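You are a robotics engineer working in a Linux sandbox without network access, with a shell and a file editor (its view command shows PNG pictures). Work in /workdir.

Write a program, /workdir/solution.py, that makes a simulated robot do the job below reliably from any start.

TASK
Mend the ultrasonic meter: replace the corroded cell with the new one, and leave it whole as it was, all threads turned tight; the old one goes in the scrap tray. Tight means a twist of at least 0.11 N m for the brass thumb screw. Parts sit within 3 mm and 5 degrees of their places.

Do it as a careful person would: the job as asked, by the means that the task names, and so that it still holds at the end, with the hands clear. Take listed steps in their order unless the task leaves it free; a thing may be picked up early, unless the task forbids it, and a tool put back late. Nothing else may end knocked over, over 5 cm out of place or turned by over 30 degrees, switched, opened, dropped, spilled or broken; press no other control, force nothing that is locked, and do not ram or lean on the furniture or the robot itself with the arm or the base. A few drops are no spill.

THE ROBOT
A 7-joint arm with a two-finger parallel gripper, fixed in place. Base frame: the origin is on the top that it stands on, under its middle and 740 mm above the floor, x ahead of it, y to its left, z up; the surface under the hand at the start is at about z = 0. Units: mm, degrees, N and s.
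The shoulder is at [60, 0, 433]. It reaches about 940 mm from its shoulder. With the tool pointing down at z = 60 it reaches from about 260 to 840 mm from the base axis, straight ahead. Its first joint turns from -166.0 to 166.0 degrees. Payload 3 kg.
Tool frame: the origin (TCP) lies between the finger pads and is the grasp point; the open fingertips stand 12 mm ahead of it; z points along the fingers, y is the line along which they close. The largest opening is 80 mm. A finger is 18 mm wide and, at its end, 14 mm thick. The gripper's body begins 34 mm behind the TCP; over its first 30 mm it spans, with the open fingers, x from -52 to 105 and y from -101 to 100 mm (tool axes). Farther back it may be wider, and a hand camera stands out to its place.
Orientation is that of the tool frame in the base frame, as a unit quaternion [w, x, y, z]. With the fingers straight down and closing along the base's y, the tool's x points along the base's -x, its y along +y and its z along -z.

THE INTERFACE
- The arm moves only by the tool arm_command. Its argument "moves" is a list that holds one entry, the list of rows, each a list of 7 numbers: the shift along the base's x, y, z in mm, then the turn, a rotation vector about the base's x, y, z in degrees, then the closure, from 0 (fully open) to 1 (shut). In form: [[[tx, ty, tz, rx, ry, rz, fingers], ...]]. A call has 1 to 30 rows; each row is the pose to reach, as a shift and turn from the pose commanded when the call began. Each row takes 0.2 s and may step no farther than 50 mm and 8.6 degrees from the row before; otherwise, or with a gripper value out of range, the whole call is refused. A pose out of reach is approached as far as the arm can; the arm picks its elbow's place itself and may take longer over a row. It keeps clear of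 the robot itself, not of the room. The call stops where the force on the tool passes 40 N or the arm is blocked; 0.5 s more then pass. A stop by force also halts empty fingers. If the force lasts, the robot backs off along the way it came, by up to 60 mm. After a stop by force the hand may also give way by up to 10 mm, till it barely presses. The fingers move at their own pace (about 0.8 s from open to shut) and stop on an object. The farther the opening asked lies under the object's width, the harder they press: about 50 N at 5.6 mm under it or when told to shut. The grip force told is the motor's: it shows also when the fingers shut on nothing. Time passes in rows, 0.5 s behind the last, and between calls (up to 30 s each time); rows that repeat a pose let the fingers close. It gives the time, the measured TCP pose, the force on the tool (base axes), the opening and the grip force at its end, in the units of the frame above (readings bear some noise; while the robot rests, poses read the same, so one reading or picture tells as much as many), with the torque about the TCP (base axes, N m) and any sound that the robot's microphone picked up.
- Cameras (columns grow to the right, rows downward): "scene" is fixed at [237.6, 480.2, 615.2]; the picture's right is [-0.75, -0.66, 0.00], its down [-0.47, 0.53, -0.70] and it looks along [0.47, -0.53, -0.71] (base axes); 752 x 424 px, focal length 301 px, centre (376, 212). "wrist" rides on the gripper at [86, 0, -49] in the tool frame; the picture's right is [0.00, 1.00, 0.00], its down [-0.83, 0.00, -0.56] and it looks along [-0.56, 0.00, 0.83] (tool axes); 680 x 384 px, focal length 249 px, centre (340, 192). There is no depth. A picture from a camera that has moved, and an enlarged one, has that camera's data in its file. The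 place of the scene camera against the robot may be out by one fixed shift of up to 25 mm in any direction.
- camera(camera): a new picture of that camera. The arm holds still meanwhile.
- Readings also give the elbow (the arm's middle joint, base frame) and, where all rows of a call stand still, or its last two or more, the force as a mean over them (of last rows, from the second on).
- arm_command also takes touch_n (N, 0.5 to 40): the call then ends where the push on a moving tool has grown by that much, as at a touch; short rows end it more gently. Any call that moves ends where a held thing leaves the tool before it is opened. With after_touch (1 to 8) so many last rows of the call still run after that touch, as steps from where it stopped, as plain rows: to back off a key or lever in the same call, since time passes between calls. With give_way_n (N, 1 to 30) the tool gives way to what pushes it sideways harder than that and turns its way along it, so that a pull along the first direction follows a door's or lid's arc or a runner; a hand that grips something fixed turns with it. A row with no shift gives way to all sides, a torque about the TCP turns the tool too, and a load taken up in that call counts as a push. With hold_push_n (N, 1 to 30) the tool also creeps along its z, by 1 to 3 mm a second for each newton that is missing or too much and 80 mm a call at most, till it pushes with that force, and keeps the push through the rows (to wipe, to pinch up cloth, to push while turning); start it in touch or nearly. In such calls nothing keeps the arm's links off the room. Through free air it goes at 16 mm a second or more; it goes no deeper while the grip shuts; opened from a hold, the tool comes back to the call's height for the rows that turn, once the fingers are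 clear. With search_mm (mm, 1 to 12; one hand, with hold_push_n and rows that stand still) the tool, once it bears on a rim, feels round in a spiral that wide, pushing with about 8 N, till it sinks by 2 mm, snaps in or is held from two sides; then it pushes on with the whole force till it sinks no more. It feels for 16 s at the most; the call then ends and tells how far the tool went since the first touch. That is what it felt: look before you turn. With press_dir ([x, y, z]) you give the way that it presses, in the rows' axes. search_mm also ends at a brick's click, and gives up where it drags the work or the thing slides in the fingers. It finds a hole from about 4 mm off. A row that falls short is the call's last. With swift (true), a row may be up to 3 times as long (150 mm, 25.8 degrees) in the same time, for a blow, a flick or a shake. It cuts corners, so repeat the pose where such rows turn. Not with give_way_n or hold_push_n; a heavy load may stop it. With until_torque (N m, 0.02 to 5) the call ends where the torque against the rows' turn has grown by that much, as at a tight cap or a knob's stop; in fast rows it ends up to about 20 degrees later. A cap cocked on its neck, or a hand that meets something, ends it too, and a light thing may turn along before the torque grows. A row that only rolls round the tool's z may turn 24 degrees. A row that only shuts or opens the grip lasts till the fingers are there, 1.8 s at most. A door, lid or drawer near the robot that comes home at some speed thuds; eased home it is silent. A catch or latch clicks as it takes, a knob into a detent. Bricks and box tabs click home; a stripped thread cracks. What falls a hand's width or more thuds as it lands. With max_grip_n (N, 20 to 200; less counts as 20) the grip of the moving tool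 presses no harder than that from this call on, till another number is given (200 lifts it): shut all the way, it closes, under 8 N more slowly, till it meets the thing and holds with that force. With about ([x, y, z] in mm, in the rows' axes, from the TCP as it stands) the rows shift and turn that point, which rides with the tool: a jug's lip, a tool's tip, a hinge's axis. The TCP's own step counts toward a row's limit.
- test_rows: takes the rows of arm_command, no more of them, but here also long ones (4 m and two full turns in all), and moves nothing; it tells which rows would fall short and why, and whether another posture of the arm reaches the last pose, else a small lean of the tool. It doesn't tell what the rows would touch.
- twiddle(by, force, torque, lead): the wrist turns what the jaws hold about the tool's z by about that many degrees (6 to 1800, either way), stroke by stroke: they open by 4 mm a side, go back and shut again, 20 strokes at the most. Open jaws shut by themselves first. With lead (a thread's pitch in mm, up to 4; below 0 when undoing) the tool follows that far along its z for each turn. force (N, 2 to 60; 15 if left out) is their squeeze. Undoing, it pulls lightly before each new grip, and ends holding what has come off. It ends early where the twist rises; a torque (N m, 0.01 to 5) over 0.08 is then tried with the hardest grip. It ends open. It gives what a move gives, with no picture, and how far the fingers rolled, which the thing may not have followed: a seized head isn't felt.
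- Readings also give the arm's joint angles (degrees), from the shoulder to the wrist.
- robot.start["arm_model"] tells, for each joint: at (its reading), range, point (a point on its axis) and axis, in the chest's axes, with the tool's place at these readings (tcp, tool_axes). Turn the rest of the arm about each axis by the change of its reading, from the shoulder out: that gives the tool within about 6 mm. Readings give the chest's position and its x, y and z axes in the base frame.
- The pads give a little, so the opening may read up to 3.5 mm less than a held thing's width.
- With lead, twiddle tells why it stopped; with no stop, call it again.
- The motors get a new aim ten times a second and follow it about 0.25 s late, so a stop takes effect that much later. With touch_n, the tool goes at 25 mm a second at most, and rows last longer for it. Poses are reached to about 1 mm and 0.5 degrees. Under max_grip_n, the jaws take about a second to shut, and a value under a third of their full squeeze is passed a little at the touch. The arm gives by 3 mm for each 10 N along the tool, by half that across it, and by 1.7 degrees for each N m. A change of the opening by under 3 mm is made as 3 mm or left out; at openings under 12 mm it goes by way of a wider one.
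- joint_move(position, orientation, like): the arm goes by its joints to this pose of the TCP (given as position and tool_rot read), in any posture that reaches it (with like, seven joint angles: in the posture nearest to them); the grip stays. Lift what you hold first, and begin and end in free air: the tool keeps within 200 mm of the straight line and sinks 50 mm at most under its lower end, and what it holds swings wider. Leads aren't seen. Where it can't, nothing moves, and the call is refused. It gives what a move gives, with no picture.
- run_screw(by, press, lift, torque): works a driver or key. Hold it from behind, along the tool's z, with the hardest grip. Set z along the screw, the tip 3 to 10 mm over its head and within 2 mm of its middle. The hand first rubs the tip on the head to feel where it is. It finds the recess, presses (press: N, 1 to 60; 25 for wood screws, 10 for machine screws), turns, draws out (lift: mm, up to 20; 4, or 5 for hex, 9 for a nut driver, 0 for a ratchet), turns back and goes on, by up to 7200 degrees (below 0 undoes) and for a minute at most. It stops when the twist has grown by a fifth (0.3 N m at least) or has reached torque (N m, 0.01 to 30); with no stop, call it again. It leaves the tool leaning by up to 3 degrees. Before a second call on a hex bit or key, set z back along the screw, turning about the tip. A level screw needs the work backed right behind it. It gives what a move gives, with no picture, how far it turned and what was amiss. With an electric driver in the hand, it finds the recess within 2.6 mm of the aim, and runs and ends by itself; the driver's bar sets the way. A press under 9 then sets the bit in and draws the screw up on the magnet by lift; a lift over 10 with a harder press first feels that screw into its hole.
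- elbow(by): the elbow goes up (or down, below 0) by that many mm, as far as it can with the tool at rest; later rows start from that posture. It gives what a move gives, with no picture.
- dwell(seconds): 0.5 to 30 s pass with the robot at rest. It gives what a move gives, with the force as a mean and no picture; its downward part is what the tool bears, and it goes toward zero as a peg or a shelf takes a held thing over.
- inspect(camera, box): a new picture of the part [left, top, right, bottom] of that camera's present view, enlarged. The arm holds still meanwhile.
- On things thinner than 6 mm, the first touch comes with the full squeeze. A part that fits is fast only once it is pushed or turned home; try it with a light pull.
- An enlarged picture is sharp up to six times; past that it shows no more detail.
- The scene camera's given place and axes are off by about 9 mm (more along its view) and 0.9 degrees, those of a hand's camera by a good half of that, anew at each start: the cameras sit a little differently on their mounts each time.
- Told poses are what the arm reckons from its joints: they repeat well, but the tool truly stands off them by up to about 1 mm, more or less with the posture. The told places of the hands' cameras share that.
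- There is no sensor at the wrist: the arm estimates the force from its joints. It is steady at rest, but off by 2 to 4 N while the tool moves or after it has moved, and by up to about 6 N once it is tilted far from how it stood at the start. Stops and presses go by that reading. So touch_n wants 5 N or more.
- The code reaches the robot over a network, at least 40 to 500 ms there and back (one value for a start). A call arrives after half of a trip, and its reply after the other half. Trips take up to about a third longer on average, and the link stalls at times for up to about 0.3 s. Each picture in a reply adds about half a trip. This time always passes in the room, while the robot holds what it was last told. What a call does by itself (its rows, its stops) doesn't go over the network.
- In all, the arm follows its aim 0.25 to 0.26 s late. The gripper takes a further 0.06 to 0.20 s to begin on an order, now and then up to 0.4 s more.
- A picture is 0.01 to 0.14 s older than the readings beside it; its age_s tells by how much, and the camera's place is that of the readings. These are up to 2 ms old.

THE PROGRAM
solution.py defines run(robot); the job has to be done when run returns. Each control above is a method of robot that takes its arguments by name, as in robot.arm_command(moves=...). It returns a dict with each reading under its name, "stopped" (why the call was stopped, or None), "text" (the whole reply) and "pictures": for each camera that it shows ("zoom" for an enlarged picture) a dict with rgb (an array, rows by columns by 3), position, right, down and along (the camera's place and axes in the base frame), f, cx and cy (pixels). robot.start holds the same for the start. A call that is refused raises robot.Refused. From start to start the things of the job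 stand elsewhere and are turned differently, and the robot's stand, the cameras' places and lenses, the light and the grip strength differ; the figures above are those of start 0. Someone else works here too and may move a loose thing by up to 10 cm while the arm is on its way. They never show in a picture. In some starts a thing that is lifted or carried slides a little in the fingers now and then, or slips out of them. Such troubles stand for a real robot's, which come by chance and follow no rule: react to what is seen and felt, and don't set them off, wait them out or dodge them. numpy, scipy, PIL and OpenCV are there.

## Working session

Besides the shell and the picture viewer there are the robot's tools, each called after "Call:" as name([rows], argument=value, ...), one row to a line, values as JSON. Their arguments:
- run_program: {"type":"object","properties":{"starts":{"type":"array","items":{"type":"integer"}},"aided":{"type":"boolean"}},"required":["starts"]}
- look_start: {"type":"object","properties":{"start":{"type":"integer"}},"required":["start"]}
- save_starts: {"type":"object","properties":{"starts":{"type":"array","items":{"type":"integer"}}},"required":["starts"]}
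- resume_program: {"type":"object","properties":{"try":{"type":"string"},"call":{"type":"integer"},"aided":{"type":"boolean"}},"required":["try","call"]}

Start 0 reads:
time: 0.0
position: [469.2, -121.8, 335.0]
tool_rot: [-0.001, 0.0, 1.0, 0.0]
wrist_force: [0.0, 0.0, 0.0]
wrist_torque: [0.0, 0.0, 0.0]
grip_width: 80.0
gripper_force: 0.0
joint angles: [11.4, -14.1, -28.4, 148.0, -9.5, 44.9, -9.5]
elbow: [60.9, -40.0, 757.2]
chest position: [0.1, -0.3, 432.9]
chest axes: [[1.0, 0.0, 0.0], [0.0, 1.0, 0.0], [0.0, 0.0, 1.0]]
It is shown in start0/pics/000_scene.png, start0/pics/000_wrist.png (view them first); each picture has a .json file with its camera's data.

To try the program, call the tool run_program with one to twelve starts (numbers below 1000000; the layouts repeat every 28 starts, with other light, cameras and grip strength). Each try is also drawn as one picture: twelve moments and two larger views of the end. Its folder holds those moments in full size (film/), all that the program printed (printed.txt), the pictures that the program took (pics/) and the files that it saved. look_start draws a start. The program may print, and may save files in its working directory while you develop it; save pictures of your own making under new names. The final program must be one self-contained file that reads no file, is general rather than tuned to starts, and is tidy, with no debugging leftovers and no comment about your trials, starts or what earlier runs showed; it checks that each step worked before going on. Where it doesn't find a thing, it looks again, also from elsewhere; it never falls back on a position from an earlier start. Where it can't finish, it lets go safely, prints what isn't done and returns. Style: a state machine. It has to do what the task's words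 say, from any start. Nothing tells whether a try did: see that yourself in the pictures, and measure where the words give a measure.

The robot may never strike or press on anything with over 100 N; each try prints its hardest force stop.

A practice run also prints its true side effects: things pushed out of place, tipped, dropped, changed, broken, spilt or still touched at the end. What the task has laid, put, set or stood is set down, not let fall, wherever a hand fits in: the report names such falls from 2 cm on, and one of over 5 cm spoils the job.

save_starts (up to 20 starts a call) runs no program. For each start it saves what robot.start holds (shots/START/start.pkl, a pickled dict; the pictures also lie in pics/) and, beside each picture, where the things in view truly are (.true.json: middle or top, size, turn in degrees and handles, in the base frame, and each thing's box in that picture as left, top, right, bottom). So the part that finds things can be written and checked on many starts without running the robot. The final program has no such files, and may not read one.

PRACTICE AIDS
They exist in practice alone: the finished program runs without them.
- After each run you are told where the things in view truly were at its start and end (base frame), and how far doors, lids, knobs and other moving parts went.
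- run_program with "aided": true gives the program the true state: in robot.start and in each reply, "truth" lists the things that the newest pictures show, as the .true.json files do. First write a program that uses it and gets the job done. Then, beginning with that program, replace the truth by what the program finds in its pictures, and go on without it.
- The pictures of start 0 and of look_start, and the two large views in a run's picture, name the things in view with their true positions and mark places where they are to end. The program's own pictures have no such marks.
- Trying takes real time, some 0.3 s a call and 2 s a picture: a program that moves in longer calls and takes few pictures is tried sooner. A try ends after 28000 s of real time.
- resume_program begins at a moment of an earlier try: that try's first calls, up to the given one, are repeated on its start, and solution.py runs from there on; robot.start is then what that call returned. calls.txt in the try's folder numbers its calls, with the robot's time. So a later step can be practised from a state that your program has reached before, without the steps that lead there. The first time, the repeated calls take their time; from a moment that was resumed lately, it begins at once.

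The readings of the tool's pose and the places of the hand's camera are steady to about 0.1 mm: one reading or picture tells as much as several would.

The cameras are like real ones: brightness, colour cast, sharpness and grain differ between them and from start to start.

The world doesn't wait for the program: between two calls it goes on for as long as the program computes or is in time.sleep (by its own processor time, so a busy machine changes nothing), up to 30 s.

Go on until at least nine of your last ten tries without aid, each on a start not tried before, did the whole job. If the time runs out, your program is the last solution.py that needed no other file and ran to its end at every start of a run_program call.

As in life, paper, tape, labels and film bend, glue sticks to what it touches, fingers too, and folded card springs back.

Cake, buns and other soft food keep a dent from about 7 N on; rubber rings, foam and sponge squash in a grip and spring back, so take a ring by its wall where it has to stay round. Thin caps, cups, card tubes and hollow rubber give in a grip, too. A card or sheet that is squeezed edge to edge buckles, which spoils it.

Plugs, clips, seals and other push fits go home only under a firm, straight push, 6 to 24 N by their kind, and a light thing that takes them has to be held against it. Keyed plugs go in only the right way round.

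```bash
cd /workdir; ls -laR . | head -50; cat start0/pics/*.json; nproc; free -g; python3 -c "import cv2, scipy, numpy; print(cv2.__version__, scipy.__version__, numpy.__version__)"
```

```text
.:
total 16
drwxr-xr-x  4 agent agent 4096 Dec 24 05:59 .
drwxr-xr-x 22 root  root  4096 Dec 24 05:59 ..
drwxr-xr-x  2 agent agent 4096 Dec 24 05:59 pics
drwxr-xr-x  3 agent agent 4096 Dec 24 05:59 start0

./pics:
total 8
drwxr-xr-x 2 agent agent 4096 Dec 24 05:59 .
drwxr-xr-x 4 agent agent 4096 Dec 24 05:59 ..

./start0:
total 12
drwxr-xr-x 3 agent agent 4096 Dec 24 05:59 .
drwxr-xr-x 4 agent agent 4096 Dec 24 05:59 ..
drwxr-xr-x 2 agent agent 4096 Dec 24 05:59 pics

./start0/pics:
total 768
drwxr-xr-x 2 agent agent   4096 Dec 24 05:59 .
drwxr-xr-x 3 agent agent   4096 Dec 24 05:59 ..
-rw-r--r-- 1 agent agent    196 Jan  1  1970 000_scene.json
-rw-r--r-- 1 agent agent 447406 Jan  1  1970 000_scene.png
-rw-r--r-- 1 agent agent    193 Jan  1  1970 000_wrist.json
-rw-r--r-- 1 agent agent 317994 Jan  1  1970 000_wrist.png
{"position": [237.6, 480.2, 615.2], "right": [-0.7478, -0.6639, 0.0], "down": [-0.4726, 0.5324, -0.7023], "along": [0.4662, -0.5252, -0.7119], "f": 300.6, "cx": 376.0, "cy": 212.0, "age_s": 0.016}{"position": [384.0, -121.4, 383.6], "right": [-0.0015, 1.0, 0.0009], "down": [0.8277, 0.0008, 0.5612], "along": [0.5612, 0.0015, -0.8277], "f": 249.1, "cx": 340.0, "cy": 192.0, "age_s": 0.017}2
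               total        used        free      shared  buff/cache   available
Mem:               3           0           3           0           0           3
Swap:              0           0           0
4.12.0 1.16.1 2.3.5
```

View /workdir/start0/pics/000_scene.png

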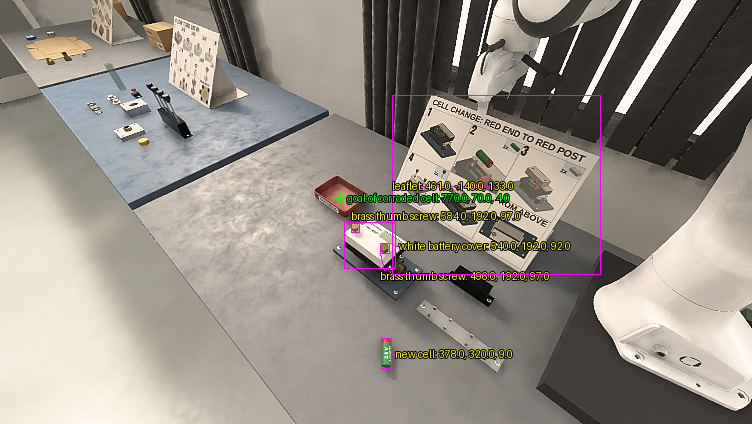

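View /workdir/start0/pics/000_wrist.png

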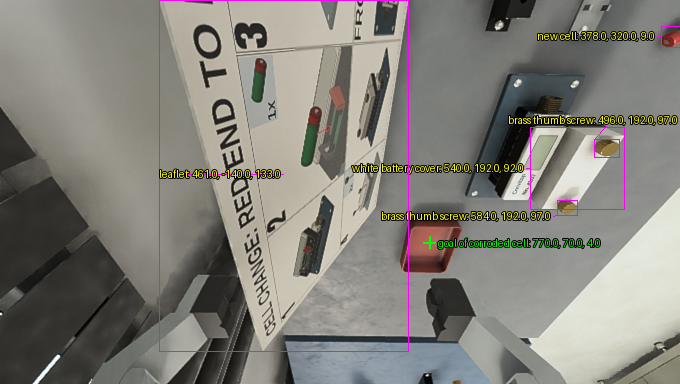

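Call:
save_starts(starts=[0,1,2,3,4,5,6,7,8,9,10,11,12,13])

```text
shots/0: start.pkl, pics/000_scene.true.json, pics/000_wrist.true.json
shots/1: start.pkl, pics/000_scene.true.json, pics/000_wrist.true.json
shots/2: start.pkl, pics/000_scene.true.json, pics/000_wrist.true.json
shots/3: start.pkl, pics/000_scene.true.json, pics/000_wrist.true.json
shots/4: start.pkl, pics/000_scene.true.json, pics/000_wrist.true.json
shots/5: start.pkl, pics/000_scene.true.json, pics/000_wrist.true.json
shots/6: start.pkl, pics/000_scene.true.json, pics/000_wrist.true.json
shots/7: start.pkl, pics/000_scene.true.json, pics/000_wrist.true.json
shots/8: start.pkl, pics/000_scene.true.json, pics/000_wrist.true.json
shots/9: start.pkl, pics/000_scene.true.json, pics/000_wrist.true.json
shots/10: start.pkl, pics/000_scene.true.json, pics/000_wrist.true.json
shots/11: start.pkl, pics/000_scene.true.json, pics/000_wrist.true.json
shots/12: start.pkl, pics/000_scene.true.json, pics/000_wrist.true.json
shots/13: start.pkl, pics/000_scene.true.json, pics/000_wrist.true.json
```

Call:
look_start(start=1)

```text
time: 0.0
position: [466.0, 88.4, 301.6]
tool_rot: [0.0, 0.0, 1.0, 0.0]
wrist_force: [0.0, 0.0, 0.0]
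wrist_torque: [0.0, 0.0, 0.0]
grip_width: 79.9
gripper_force: 0.0
joint angles: [10.4, -10.3, 1.9, 152.0, 0.6, 38.3, 11.9]
elbow: [83.9, 7.0, 758.9]
chest position: [-0.1, -0.1, 432.9]
chest axes: [[1.0, 0.0, 0.0], [0.0, 1.0, 0.0], [0.0, 0.0, 1.0]]
pictures: runs/002_start1/pics/000_scene.png, runs/002_start1/pics/000_wrist.png
```

```bash
cd /workdir; ls -R shots/0; cat shots/0/pics/*.true.json; python3 -c "
import pickle
d=pickle.load(open('shots/0/start.pkl','rb'))
for k,v in d.items():
    if k!='pictures': print(k, v)
for k,v in d['pictures'].items(): print(k,{a:(b if a!='rgb' else b.shape) for a,b in v.items()})
"
```

```text
shots/0:
pics
start.pkl

shots/0/pics:
000_scene.json
000_scene.png
000_scene.true.json
000_wrist.json
000_wrist.png
000_wrist.true.json
{"time_s": 0.0, "things": [{"name": "white battery cover", "centre": [540.0, 192.0, 92.0], "size": [111.0, 45.0, 28.0], "yaw": 180.0, "tilt": 0, "foot_top_z": [78.0, 106.0], "box": [344, 222, 395, 268]}, {"name": "new cell", "centre": [378.0, 320.0, 9.0], "size": [50.0, 18.0, 18.0], "yaw": -49.0, "tilt": 0, "foot_top_z": [0.0, 18.0], "box": [381, 338, 391, 368]}, {"name": "brass thumb screw", "centre": [584.0, 192.0, 97.0], "size": [18.0, 18.0, 48.0], "yaw": -180.0, "tilt": 0, "foot_top_z": [73.0, 121.0], "box": [351, 223, 359, 232]}, {"name": "brass thumb screw", "centre": [496.0, 192.0, 97.0], "size": [18.0, 18.0, 48.0], "yaw": -180.0, "tilt": 0, "foot_top_z": [73.0, 121.0], "box": [380, 243, 389, 253]}, {"name": "scrap tray", "top": [770.0, 70.0, 4.0], "size": [124.0, 84.0], "yaw": 0.0}, {"name": "leaflet", "centre": [461.0, -140.0, 133.0], "size": [420.0, 193.0, 265.0], "yaw": 178.0, "tilt": 0, "foot_top_z": [0.0, 265.0], "box": [392, 95, 600, 274]}]}{"time_s": 0.0, "things": [{"name": "white battery cover",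 "centre": [540.0, 192.0, 92.0], "size": [111.0, 45.0, 28.0], "yaw": 180.0, "tilt": 0, "foot_top_z": [78.0, 106.0], "box": [530, 127, 624, 209]}, {"name": "new cell", "centre": [378.0, 320.0, 9.0], "size": [50.0, 18.0, 18.0], "yaw": -49.0, "tilt": 0, "foot_top_z": [0.0, 18.0], "box": [661, 26, 680, 47]}, {"name": "brass thumb screw", "centre": [584.0, 192.0, 97.0], "size": [18.0, 18.0, 48.0], "yaw": -180.0, "tilt": 0, "foot_top_z": [73.0, 121.0], "box": [557, 200, 577, 215]}, {"name": "brass thumb screw", "centre": [496.0, 192.0, 97.0], "size": [18.0, 18.0, 48.0], "yaw": -180.0, "tilt": 0, "foot_top_z": [73.0, 121.0], "box": [594, 139, 619, 157]}, {"name": "scrap tray", "top": [770.0, 70.0, 4.0], "size": [124.0, 84.0], "yaw": 0.0}, {"name": "leaflet", "centre": [461.0, -140.0, 133.0], "size": [420.0, 193.0, 265.0], "yaw": 178.0, "tilt": 0, "foot_top_z": [0.0, 265.0], "box": [159, 0, 408, 351]}]}stopped None
text time: 0.0
position: [469.2, -121.8, 335.0]
tool_rot: [-0.001, 0.0, 1.0, 0.0]
wrist_force: [0.0, 0.0, 0.0]
wrist_torque: [0.0, 0.0, 0.0]
grip_width: 80.0
gripper_force: 0.0
joint angles: [11.4, -14.1, -28.4, 148.0, -9.5, 44.9, -9.5]
elbow: [60.9, -40.0, 757.2]
chest position: [0.1, -0.3, 432.9]
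chest axes: [[1.0, 0.0, 0.0], [0.0, 1.0, 0.0], [0.0, 0.0, 1.0]]
time 0.0
position [469.2, -121.8, 335.0]
tool_rot [-0.001, 0.0, 1.0, 0.0]
wrist_force [0.0, 0.0, 0.0]
wrist_torque [0.0, 0.0, 0.0]
grip_width 80.0
gripper_force 0.0
joint angles [11.4, -14.1, -28.4, 148.0, -9.5, 44.9, -9.5]
elbow [60.9, -40.0, 757.2]
chest position [0.1, -0.3, 432.9]
chest axes [[1.0, 0.0, 0.0], [0.0, 1.0, 0.0], [0.0, 0.0, 1.0]]
arm_model {'at': [11.42, -14.09, -28.38, 148.04, -9.47, 44.93, -9.53], 'range': [[-164.0, 164.0], [-99.0, 99.0], [-164.0, 164.0], [6.0, 174.0], [-164.0, 164.0], [-33.0, 179.0], [-209.0, 119.0]], 'point': [[60.0, 0.0, 0.0], [60.0, 0.0, 0.0], [-15.4, -15.2, 306.5], [61.4, -39.7, 324.2], [383.0, -107.3, 109.1], [383.0, -107.3, 109.1], [469.5, -121.8, 1.9]], 'axis': [[0.0, 0.0, 1.0], [-0.198, 0.9802, 0.0], [-0.2386, -0.0482, 0.9699], [0.2777, 0.9537, 0.1157], [0.6951, -0.1163, -0.7095], [0.1648, 0.9863, -0.0002], [-0.0022, 0.0001, -1.0]], 'slides': [False, False, False, False, False, False, False], 'tcp': [469.3, -121.7, -98.1], 'tool_axes': [[-1.0, -0.0008, 0.0022], [-0.0008, 1.0, 0.0001], [-0.0022, 0.0001, -1.0]]}
scene {'position': array([237.6, 480.2, 615.2]), 'right': array([-0.7478, -0.6639,  0.    ]), 'down': array([-0.4726,  0.5324, -0.7023]), 'along': array([ 0.4662, -0.5252, -0.7119]), 'f': 300.6, 'cx': 376.0, 'cy': 212.0, 'age_s': 0.016, 'rgb': (424, 752, 3)}
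wrist {'position': array([ 384. , -121.4,  383.6]), 'right': array([-1.5e-03,  1.0e+00,  9.0e-04]), 'down': array([8.277e-01, 8.000e-04, 5.612e-01]), 'along': array([ 0.5612,  0.0015, -0.8277]), 'f': 249.1, 'cx': 340.0, 'cy': 192.0, 'age_s': 0.017, 'rgb': (384, 680, 3)}
```

View /workdir/runs/002_start1/pics/000_scene.png

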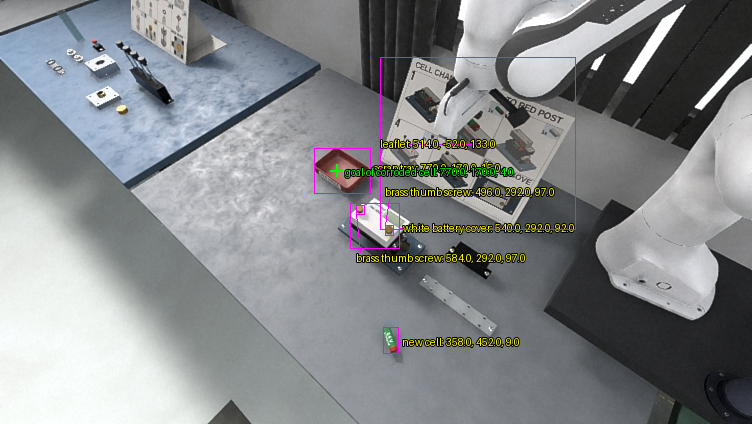

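Call:
save_starts(starts=[14,15,16,17,18,19,20,21,22,23,24,25,26,27])

```text
shots/14: start.pkl, pics/000_scene.true.json, pics/000_wrist.true.json
shots/15: start.pkl, pics/000_scene.true.json, pics/000_wrist.true.json
shots/16: start.pkl, pics/000_scene.true.json, pics/000_wrist.true.json
shots/17: start.pkl, pics/000_scene.true.json, pics/000_wrist.true.json
shots/18: start.pkl, pics/000_scene.true.json, pics/000_wrist.true.json
shots/19: start.pkl, pics/000_scene.true.json, pics/000_wrist.true.json
shots/20: start.pkl, pics/000_scene.true.json, pics/000_wrist.true.json
shots/21: start.pkl, pics/000_scene.true.json, pics/000_wrist.true.json
shots/22: start.pkl, pics/000_scene.true.json, pics/000_wrist.true.json
shots/23: start.pkl, pics/000_scene.true.json, pics/000_wrist.true.json
shots/24: start.pkl, pics/000_scene.true.json, pics/000_wrist.true.json
shots/25: start.pkl, pics/000_scene.true.json, pics/000_wrist.true.json
shots/26: start.pkl, pics/000_scene.true.json, pics/000_wrist.true.json
shots/27: start.pkl, pics/000_scene.true.json, pics/000_wrist.true.json
```

```bash
cd /workdir; cat > tab.py <<'E'
import pickle, json, numpy as np, cv2
ims=[];ws=[]
for s in range(28):
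    d=pickle.load(open(f'shots/{s}/start.pkl','rb'))
    t={}
    for c in ('scene','wrist'):
        for th in json.load(open(f'shots/{s}/pics/000_{c}.true.json'))['things']:
            k=(th['name'],tuple(th.get('centre',th.get('top'))))
            t[k]=th
    print(s,d['position'],d['tool_rot'],'cam',d['pictures']['scene']['position'],d['pictures']['scene']['f'],d['pictures']['wrist']['f'])
    for k,th in t.items(): print('    ',k,th['size'],th['yaw'])
    ims.append(d['pictures']['scene']['rgb']); ws.append(d['pictures']['wrist']['rgb'])
for j in range(0,28,6):
    a=ims[j:j+6]
    while len(a)<6:a.append(np.zeros_like(a[0]))
    cv2.imwrite(f'pics/sc{j}.png',np.vstack([np.hstack(a[i:i+2]) for i in (0,2,4)])[:,:,::-1])
E
python3 tab.py
```

```text
0 [469.2, -121.8, 335.0] [-0.001, 0.0, 1.0, 0.0] cam [237.6 480.2 615.2] 300.6 249.1
     ('white battery cover', (540.0, 192.0, 92.0)) [111.0, 45.0, 28.0] 180.0
     ('new cell', (378.0, 320.0, 9.0)) [50.0, 18.0, 18.0] -49.0
     ('brass thumb screw', (584.0, 192.0, 97.0)) [18.0, 18.0, 48.0] -180.0
     ('brass thumb screw', (496.0, 192.0, 97.0)) [18.0, 18.0, 48.0] -180.0
     ('scrap tray', (770.0, 70.0, 4.0)) [124.0, 84.0] 0.0
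     ('leaflet', (461.0, -140.0, 133.0)) [420.0, 193.0, 265.0] 178.0
1 [466.0, 88.4, 301.6] [0.0, 0.0, 1.0, 0.0] cam [233.9 633.4 771.1] 351.3 249.1
     ('white battery cover', (540.0, 292.0, 92.0)) [111.0, 45.0, 28.0] 180.0
     ('new cell', (358.0, 452.0, 9.0)) [50.0, 18.0, 18.0] 149.0
     ('brass thumb screw', (584.0, 292.0, 97.0)) [18.0, 18.0, 48.0] -180.0
     ('brass thumb screw', (496.0, 292.0, 97.0)) [18.0, 18.0, 48.0] -180.0
     ('scrap tray', (770.0, 170.0, 4.0)) [124.0, 84.0] 0.0
     ('leaflet', (514.0, -52.0, 133.0)) [420.0, 193.0, 265.0] -176.0
     ('scrap tray', (770.0, 170.0, 15.0)) [140.0, 100.0, 30.0] 180.0
2 [309.7, 360.7, 331.1] [0.0, 0.0, 1.0, 0.0] cam [230.  634.5 609.1] 335.2 249.1
     ('white battery cover', (540.0, 292.0, 92.0)) [111.0, 45.0, 28.0] 180.0
     ('new cell', (341.0, 415.0, 9.0)) [50.0, 18.0, 18.0] -106.0
     ('brass thumb screw', (584.0, 292.0, 97.0)) [18.0, 18.0, 48.0] -180.0
     ('brass thumb screw', (496.0, 292.0, 97.0)) [18.0, 18.0, 48.0] -180.0
     ('scrap tray', (770.0, 170.0, 4.0)) [124.0, 84.0] 0.0
3 [486.1, 277.7, 314.3] [0.001, 0.0, 1.0, 0.0] cam [405.2 627.1 612.4] 301.3 249.1
     ('white battery cover', (490.0, 192.0, 92.0)) [111.0, 45.0, 28.0] 180.0
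     ('new cell', (326.0, 258.0, 9.0)) [50.0, 18.0, 18.0] 14.0
     ('brass thumb screw', (534.0, 192.0, 97.0)) [18.0, 18.0, 48.0] -180.0
     ('brass thumb screw', (446.0, 192.0, 97.0)) [18.0, 18.0, 48.0] -180.0
     ('scrap tray', (720.0, 70.0, 4.0)) [124.0, 84.0] 0.0
     ('scrap tray', (720.0, 70.0, 15.0)) [140.0, 100.0, 30.0] 180.0
4 [510.3, 229.7, 299.1] [0.0, 0.0, 1.0, 0.0] cam [228.  478.9 771.8] 321.1 249.1
     ('white battery cover', (458.0, 235.0, 92.0)) [111.0, 45.0, 28.0] -135.0
     ('new cell', (250.0, 278.0, 9.0)) [50.0, 18.0, 18.0] 114.0
     ('brass thumb screw', (489.0, 266.0, 97.0)) [18.0, 18.0, 48.0] -135.0
     ('brass thumb screw', (427.0, 204.0, 97.0)) [18.0, 18.0, 48.0] -135.0
     ('scrap tray', (707.0, 311.0, 4.0)) [124.0, 84.0] 45.0
     ('leaflet', (703.0, 11.0, 133.0)) [420.0, 193.0, 265.0] -139.0
     ('scrap tray', (707.0, 311.0, 15.0)) [140.0, 100.0, 30.0] -135.0
5 [147.3, 464.3, 372.5] [0.0, 0.0, 1.0, -0.001] cam [389.9 633.5 609.7] 300.2 249.1
     ('white battery cover', (440.0, 292.0, 92.0)) [111.0, 45.0, 28.0] 180.0
     ('new cell', (250.0, 325.0, 11.0)) [50.0, 18.0, 18.0] -118.0
     ('brass thumb screw', (484.0, 292.0, 97.0)) [18.0, 18.0, 48.0] -180.0
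     ('brass thumb screw', (396.0, 292.0, 97.0)) [18.0, 18.0, 48.0] -180.0
     ('scrap tray', (670.0, 170.0, 4.0)) [124.0, 84.0] 0.0
6 [408.1, 358.2, 389.3] [0.0, 0.0, 1.0, 0.0] cam [212.8 631.  770.3] 227.3 249.1
     ('white battery cover', (105.0, 588.0, 92.0)) [111.0, 45.0, 28.0] -135.0
     ('new cell', (4.0, 472.0, 13.0)) [50.0, 18.0, 18.0] 16.0
     ('brass thumb screw', (137.0, 619.0, 97.0)) [18.0, 18.0, 48.0] -135.0
     ('brass thumb screw', (74.0, 557.0, 97.0)) [18.0, 18.0, 48.0] -135.0
     ('scrap tray', (354.0, 664.0, 4.0)) [124.0, 84.0] 45.0
     ('leaflet', (409.0, 417.0, 133.0)) [420.0, 193.0, 265.0] -131.0
7 [103.8, 412.3, 281.5] [0.0, 0.0, 1.0, 0.0] cam [227.3 627.2 612.8] 227.3 249.1
     ('white battery cover', (105.0, 588.0, 92.0)) [111.0, 45.0, 28.0] -135.0
     ('new cell', (111.0, 457.0, 9.0)) [50.0, 18.0, 18.0] -146.0
     ('brass thumb screw', (137.0, 619.0, 97.0)) [18.0, 18.0, 48.0] -135.0
     ('brass thumb screw', (74.0, 557.0, 97.0)) [18.0, 18.0, 48.0] -135.0
     ('scrap tray', (354.0, 664.0, 4.0)) [124.0, 84.0] 45.0
     ('leaflet', (232.0, 378.0, 133.0)) [420.0, 193.0, 265.0] -131.0
     ('scrap tray', (354.0, 664.0, 15.0)) [140.0, 100.0, 30.0] -135.0
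8 [464.8, -281.8, 332.9] [0.0, -0.001, 1.0, 0.0] cam [241.  474.4 624. ] 349.5 249.1
     ('white battery cover', (518.0, -104.0, 92.0)) [111.0, 45.0, 28.0] 135.0
     ('new cell', (369.0, -46.0, 9.0)) [50.0, 18.0, 18.0] -173.0
     ('brass thumb screw', (549.0, -136.0, 97.0)) [18.0, 18.0, 48.0] 135.0
     ('brass thumb screw', (487.0, -73.0, 97.0)) [18.0, 18.0, 48.0] 135.0
     ('scrap tray', (594.0, -353.0, 4.0)) [124.0, 84.0] -45.0
     ('leaflet', (330.0, -374.0, 133.0)) [420.0, 193.0, 265.0] 127.0
     ('scrap tray', (594.0, -353.0, 15.0)) [140.0, 100.0, 30.0] 135.0
9 [257.2, 461.4, 389.9] [0.0, 0.0, 1.0, -0.001] cam [388.4 631.9 611. ] 344.4 249.1
     ('white battery cover', (490.0, 292.0, 92.0)) [111.0, 45.0, 28.0] 180.0
     ('new cell', (310.0, 410.0, 9.0)) [50.0, 18.0, 18.0] -10.0
     ('brass thumb screw', (534.0, 292.0, 97.0)) [18.0, 18.0, 48.0] -180.0
     ('brass thumb screw', (446.0, 292.0, 97.0)) [18.0, 18.0, 48.0] -180.0
     ('scrap tray', (720.0, 170.0, 4.0)) [124.0, 84.0] 0.0
10 [489.1, 39.3, 338.1] [0.001, 0.0, 1.0, 0.0] cam [219.7 477.9 771.5] 307.2 249.1
     ('white battery cover', (490.0, 342.0, 92.0)) [111.0, 45.0, 28.0] 180.0
     ('new cell', (331.0, 400.0, 9.0)) [50.0, 18.0, 18.0] -146.0
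     ('brass thumb screw', (534.0, 342.0, 97.0)) [18.0, 18.0, 48.0] -180.0
     ('brass thumb screw', (446.0, 342.0, 97.0)) [18.0, 18.0, 48.0] -180.0
     ('scrap tray', (720.0, 220.0, 4.0)) [124.0, 84.0] 0.0
     ('leaflet', (616.0, 12.0, 133.0)) [420.0, 193.0, 265.0] 177.0
     ('scrap tray', (720.0, 220.0, 15.0)) [140.0, 100.0, 30.0] 180.0
11 [253.3, 400.7, 330.7] [0.0, -0.001, 1.0, 0.0] cam [ 384.5 -478.5  775.1] 301.6 249.1
     ('white battery cover', (158.0, 490.0, 92.0)) [111.0, 45.0, 28.0] -90.0
     ('new cell', (184.0, 333.0, 12.0)) [50.0, 18.0, 18.0] -27.0
     ('brass thumb screw', (158.0, 534.0, 97.0)) [18.0, 18.0, 48.0] -90.0
     ('brass thumb screw', (158.0, 446.0, 97.0)) [18.0, 18.0, 48.0] -90.0
     ('scrap tray', (280.0, 720.0, 4.0)) [124.0, 84.0] 90.0
     ('leaflet', (475.0, 431.0, 133.0)) [420.0, 193.0, 265.0] -81.0
12 [307.0, -462.9, 288.1] [0.001, -0.001, 1.0, 0.0] cam [423.5 632.7 778.2] 233.4 249.1
     ('white battery cover', (588.0, -104.0, 92.0)) [111.0, 45.0, 28.0] 135.0
     ('new cell', (507.0, 23.0, 11.0)) [50.0, 18.0, 18.0] 6.0
     ('brass thumb screw', (619.0, -136.0, 97.0)) [18.0, 18.0, 48.0] 135.0
     ('brass thumb screw', (557.0, -73.0, 97.0)) [18.0, 18.0, 48.0] 135.0
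     ('scrap tray', (665.0, -353.0, 4.0)) [124.0, 84.0] -45.0
     ('leaflet', (441.0, -408.0, 133.0)) [420.0, 193.0, 265.0] 128.0
13 [458.9, 321.2, 344.4] [0.0, 0.001, 1.0, 0.001] cam [ 58.9 468.8 622.6] 287.2 249.1
     ('white battery cover', (458.0, 305.0, 92.0)) [111.0, 45.0, 28.0] -135.0
     ('new cell', (284.0, 197.0, 9.0)) [50.0, 18.0, 18.0] 94.0
     ('brass thumb screw', (489.0, 337.0, 97.0)) [18.0, 18.0, 48.0] -135.0
     ('brass thumb screw', (427.0, 274.0, 97.0)) [18.0, 18.0, 48.0] -135.0
     ('scrap tray', (707.0, 382.0, 4.0)) [124.0, 84.0] 45.0
     ('leaflet', (581.0, 24.0, 133.0)) [420.0, 193.0, 265.0] -127.0
     ('scrap tray', (707.0, 382.0, 15.0)) [140.0, 100.0, 30.0] -135.0
14 [14.7, 414.9, 360.8] [-0.001, -0.001, 1.0, 0.001] cam [ 411.5 -475.1  776.1] 264.8 249.1
     ('white battery cover', (158.0, 490.0, 92.0)) [111.0, 45.0, 28.0] -90.0
     ('new cell', (64.0, 401.0, 9.0)) [50.0, 18.0, 18.0] 21.0
     ('brass thumb screw', (158.0, 534.0, 97.0)) [18.0, 18.0, 48.0] -90.0
     ('brass thumb screw', (158.0, 446.0, 97.0)) [18.0, 18.0, 48.0] -90.0
     ('scrap tray', (280.0, 720.0, 4.0)) [124.0, 84.0] 90.0
15 [283.6, 385.7, 360.3] [0.0, 0.0, 1.0, 0.0] cam [ 66.1 642.1 608.8] 269.2 249.1
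     ('white battery cover', (211.0, 482.0, 92.0)) [111.0, 45.0, 28.0] -135.0
     ('new cell', (44.0, 313.0, 13.0)) [50.0, 18.0, 18.0] 43.0
     ('brass thumb screw', (242.0, 513.0, 97.0)) [18.0, 18.0, 48.0] -135.0
     ('brass thumb screw', (180.0, 451.0, 97.0)) [18.0, 18.0, 48.0] -135.0
     ('scrap tray', (460.0, 559.0, 4.0)) [124.0, 84.0] 45.0
     ('leaflet', (411.0, 208.0, 133.0)) [420.0, 193.0, 265.0] -136.0
     ('scrap tray', (460.0, 559.0, 15.0)) [140.0, 100.0, 30.0] -135.0
16 [423.6, 236.0, 384.0] [0.0, 0.0, 1.0, 0.0] cam [ 58.8 477.8 612.9] 312.8 249.1
     ('white battery cover', (490.0, 342.0, 92.0)) [111.0, 45.0, 28.0] 180.0
     ('new cell', (360.0, 445.0, 9.0)) [50.0, 18.0, 18.0] 6.0
     ('brass thumb screw', (534.0, 342.0, 97.0)) [18.0, 18.0, 48.0] -180.0
     ('brass thumb screw', (446.0, 342.0, 97.0)) [18.0, 18.0, 48.0] -180.0
     ('scrap tray', (720.0, 220.0, 4.0)) [124.0, 84.0] 0.0
     ('leaflet', (614.0, -19.0, 133.0)) [420.0, 193.0, 265.0] -179.0
17 [136.3, 380.4, 345.8] [0.0, 0.0, 1.0, 0.0] cam [402.2 627.  612.1] 285.7 249.1
     ('white battery cover', (320.0, 402.0, 92.0)) [111.0, 45.0, 28.0] 45.0
     ('new cell', (386.0, 543.0, 9.0)) [50.0, 18.0, 18.0] 104.0
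     ('brass thumb screw', (288.0, 371.0, 97.0)) [18.0, 18.0, 48.0] 45.0
     ('brass thumb screw', (351.0, 433.0, 97.0)) [18.0, 18.0, 48.0] 45.0
     ('scrap tray', (371.0, 316.0, 4.0)) [124.0, 84.0] 54.0
     ('leaflet', (121.0, 619.0, 133.0)) [420.0, 193.0, 265.0] 42.0
     ('scrap tray', (371.0, 316.0, 15.0)) [140.0, 100.0, 30.0] -126.0
18 [475.5, 295.3, 297.5] [0.0, 0.0, 1.0, 0.0] cam [ 72.2 648.9 771.5] 332.5 249.1
     ('white battery cover', (208.0, 440.0, 92.0)) [111.0, 45.0, 28.0] -90.0
     ('new cell', (340.0, 328.0, 9.0)) [50.0, 18.0, 18.0] -165.0
     ('brass thumb screw', (208.0, 484.0, 97.0)) [18.0, 18.0, 48.0] -90.0
     ('brass thumb screw', (208.0, 396.0, 97.0)) [18.0, 18.0, 48.0] -90.0
     ('scrap tray', (330.0, 670.0, 4.0)) [124.0, 84.0] 90.0
     ('leaflet', (495.0, 499.0, 133.0)) [420.0, 193.0, 265.0] -90.0
19 [443.9, 214.8, 357.2] [0.0, -0.004, 1.0, 0.0] cam [ 77.8 652.5 776.6] 323.0 249.1
     ('white battery cover', (540.0, 342.0, 92.0)) [111.0, 45.0, 28.0] 180.0
     ('new cell', (467.0, 517.0, 9.0)) [50.0, 18.0, 18.0] -103.0
     ('brass thumb screw', (584.0, 342.0, 97.0)) [18.0, 18.0, 48.0] -180.0
     ('brass thumb screw', (496.0, 342.0, 97.0)) [18.0, 18.0, 48.0] -180.0
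     ('scrap tray', (770.0, 220.0, 4.0)) [124.0, 84.0] 0.0
     ('leaflet', (433.0, 50.0, 133.0)) [420.0, 193.0, 265.0] 166.0
20 [489.0, -73.3, 376.5] [0.0, 0.0, 1.0, 0.0] cam [ 55.4 619.  781.1] 262.2 249.1
     ('white battery cover', (540.0, 242.0, 92.0)) [111.0, 45.0, 28.0] 180.0
     ('new cell', (408.0, 41.0, 9.0)) [50.0, 18.0, 18.0] -4.0
     ('brass thumb screw', (584.0, 242.0, 97.0)) [18.0, 18.0, 48.0] -180.0
     ('brass thumb screw', (496.0, 242.0, 97.0)) [18.0, 18.0, 48.0] -180.0
     ('scrap tray', (770.0, 120.0, 4.0)) [124.0, 84.0] 0.0
     ('leaflet', (514.0, -116.0, 133.0)) [420.0, 193.0, 265.0] 177.0
21 [513.3, 176.4, 335.8] [0.0, 0.0, 1.0, 0.0] cam [ 76.6 489.5 617.4] 318.2 249.1
     ('white battery cover', (540.0, 242.0, 92.0)) [111.0, 45.0, 28.0] 180.0
     ('new cell', (437.0, 338.0, 9.0)) [50.0, 18.0, 18.0] 164.0
     ('brass thumb screw', (584.0, 242.0, 97.0)) [18.0, 18.0, 48.0] -180.0
     ('brass thumb screw', (496.0, 242.0, 97.0)) [18.0, 18.0, 48.0] -180.0
     ('scrap tray', (770.0, 120.0, 4.0)) [124.0, 84.0] 0.0
     ('leaflet', (635.0, -67.0, 133.0)) [420.0, 193.0, 265.0] -176.0
     ('scrap tray', (770.0, 120.0, 15.0)) [140.0, 100.0, 30.0] 180.0
22 [229.8, -487.3, 363.5] [0.001, 0.001, 1.0, -0.001] cam [  73.1 -645.   612.6] 322.7 249.1
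     ('white battery cover', (342.0, -540.0, 92.0)) [111.0, 45.0, 28.0] 90.0
     ('new cell', (347.0, -392.0, 13.0)) [50.0, 18.0, 18.0] -92.0
     ('brass thumb screw', (342.0, -584.0, 97.0)) [18.0, 18.0, 48.0] 90.0
     ('brass thumb screw', (342.0, -496.0, 97.0)) [18.0, 18.0, 48.0] 90.0
     ('scrap tray', (220.0, -770.0, 4.0)) [124.0, 84.0] -90.0
     ('leaflet', (18.0, -486.0, 133.0)) [420.0, 193.0, 265.0] 90.0
23 [61.6, 433.1, 347.2] [0.0, 0.0, 1.0, 0.0] cam [392.7 634.1 768.6] 343.5 249.1
     ('white battery cover', (490.0, 342.0, 92.0)) [111.0, 45.0, 28.0] 180.0
     ('new cell', (290.0, 459.0, 9.0)) [50.0, 18.0, 18.0] -85.0
     ('brass thumb screw', (534.0, 342.0, 97.0)) [18.0, 18.0, 48.0] -180.0
     ('brass thumb screw', (446.0, 342.0, 97.0)) [18.0, 18.0, 48.0] -180.0
     ('scrap tray', (556.0, 439.0, 4.0)) [124.0, 84.0] -10.0
24 [240.9, 483.7, 314.7] [0.0, 0.0, 1.0, 0.0] cam [ 69.1 637.6 612. ] 312.4 249.1
     ('white battery cover', (246.0, 518.0, 92.0)) [111.0, 45.0, 28.0] -135.0
     ('new cell', (317.0, 670.0, 9.0)) [50.0, 18.0, 18.0] 46.0
     ('brass thumb screw', (277.0, 549.0, 97.0)) [18.0, 18.0, 48.0] -135.0
     ('brass thumb screw', (215.0, 486.0, 97.0)) [18.0, 18.0, 48.0] -135.0
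     ('scrap tray', (495.0, 594.0, 4.0)) [124.0, 84.0] 45.0
     ('leaflet', (375.0, 227.0, 133.0)) [420.0, 193.0, 265.0] -138.0
     ('scrap tray', (495.0, 594.0, 15.0)) [140.0, 100.0, 30.0] -135.0
25 [233.4, 429.9, 338.1] [0.0, 0.0, 1.0, 0.0] cam [397.2 477.9 611.5] 313.6 249.1
     ('white battery cover', (540.0, 242.0, 92.0)) [111.0, 45.0, 28.0] 180.0
     ('new cell', (400.0, 177.0, 9.0)) [50.0, 18.0, 18.0] 45.0
     ('brass thumb screw', (584.0, 242.0, 97.0)) [18.0, 18.0, 48.0] -180.0
     ('brass thumb screw', (496.0, 242.0, 97.0)) [18.0, 18.0, 48.0] -180.0
     ('scrap tray', (770.0, 120.0, 4.0)) [124.0, 84.0] 0.0
26 [386.7, -276.0, 355.7] [0.0, -0.001, 1.0, 0.0] cam [249.8 638.4 781.9] 233.8 249.1
     ('white battery cover', (588.0, -175.0, 92.0)) [111.0, 45.0, 28.0] 135.0
     ('new cell', (419.0, 32.0, 11.0)) [50.0, 18.0, 18.0] -103.0
     ('brass thumb screw', (620.0, -206.0, 97.0)) [18.0, 18.0, 48.0] 135.0
     ('brass thumb screw', (557.0, -144.0, 97.0)) [18.0, 18.0, 48.0] 135.0
     ('scrap tray', (665.0, -424.0, 4.0)) [124.0, 84.0] -45.0
     ('leaflet', (311.0, -308.0, 133.0)) [420.0, 193.0, 265.0] 138.0
27 [484.6, -26.0, 283.2] [0.0, -0.001, 1.0, 0.0] cam [248.2 503.  777. ] 239.3 249.1
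     ('white battery cover', (540.0, 242.0, 92.0)) [111.0, 45.0, 28.0] 180.0
     ('new cell', (386.0, 216.0, 12.0)) [50.0, 18.0, 18.0] 95.0
     ('brass thumb screw', (584.0, 242.0, 97.0)) [18.0, 18.0, 48.0] -180.0
     ('brass thumb screw', (496.0, 242.0, 97.0)) [18.0, 18.0, 48.0] -180.0
     ('scrap tray', (770.0, 120.0, 4.0)) [124.0, 84.0] 0.0
     ('leaflet', (590.0, -79.0, 133.0)) [420.0, 193.0, 265.0] -174.0
     ('scrap tray', (770.0, 120.0, 15.0)) [140.0, 100.0, 30.0] 180.0
```

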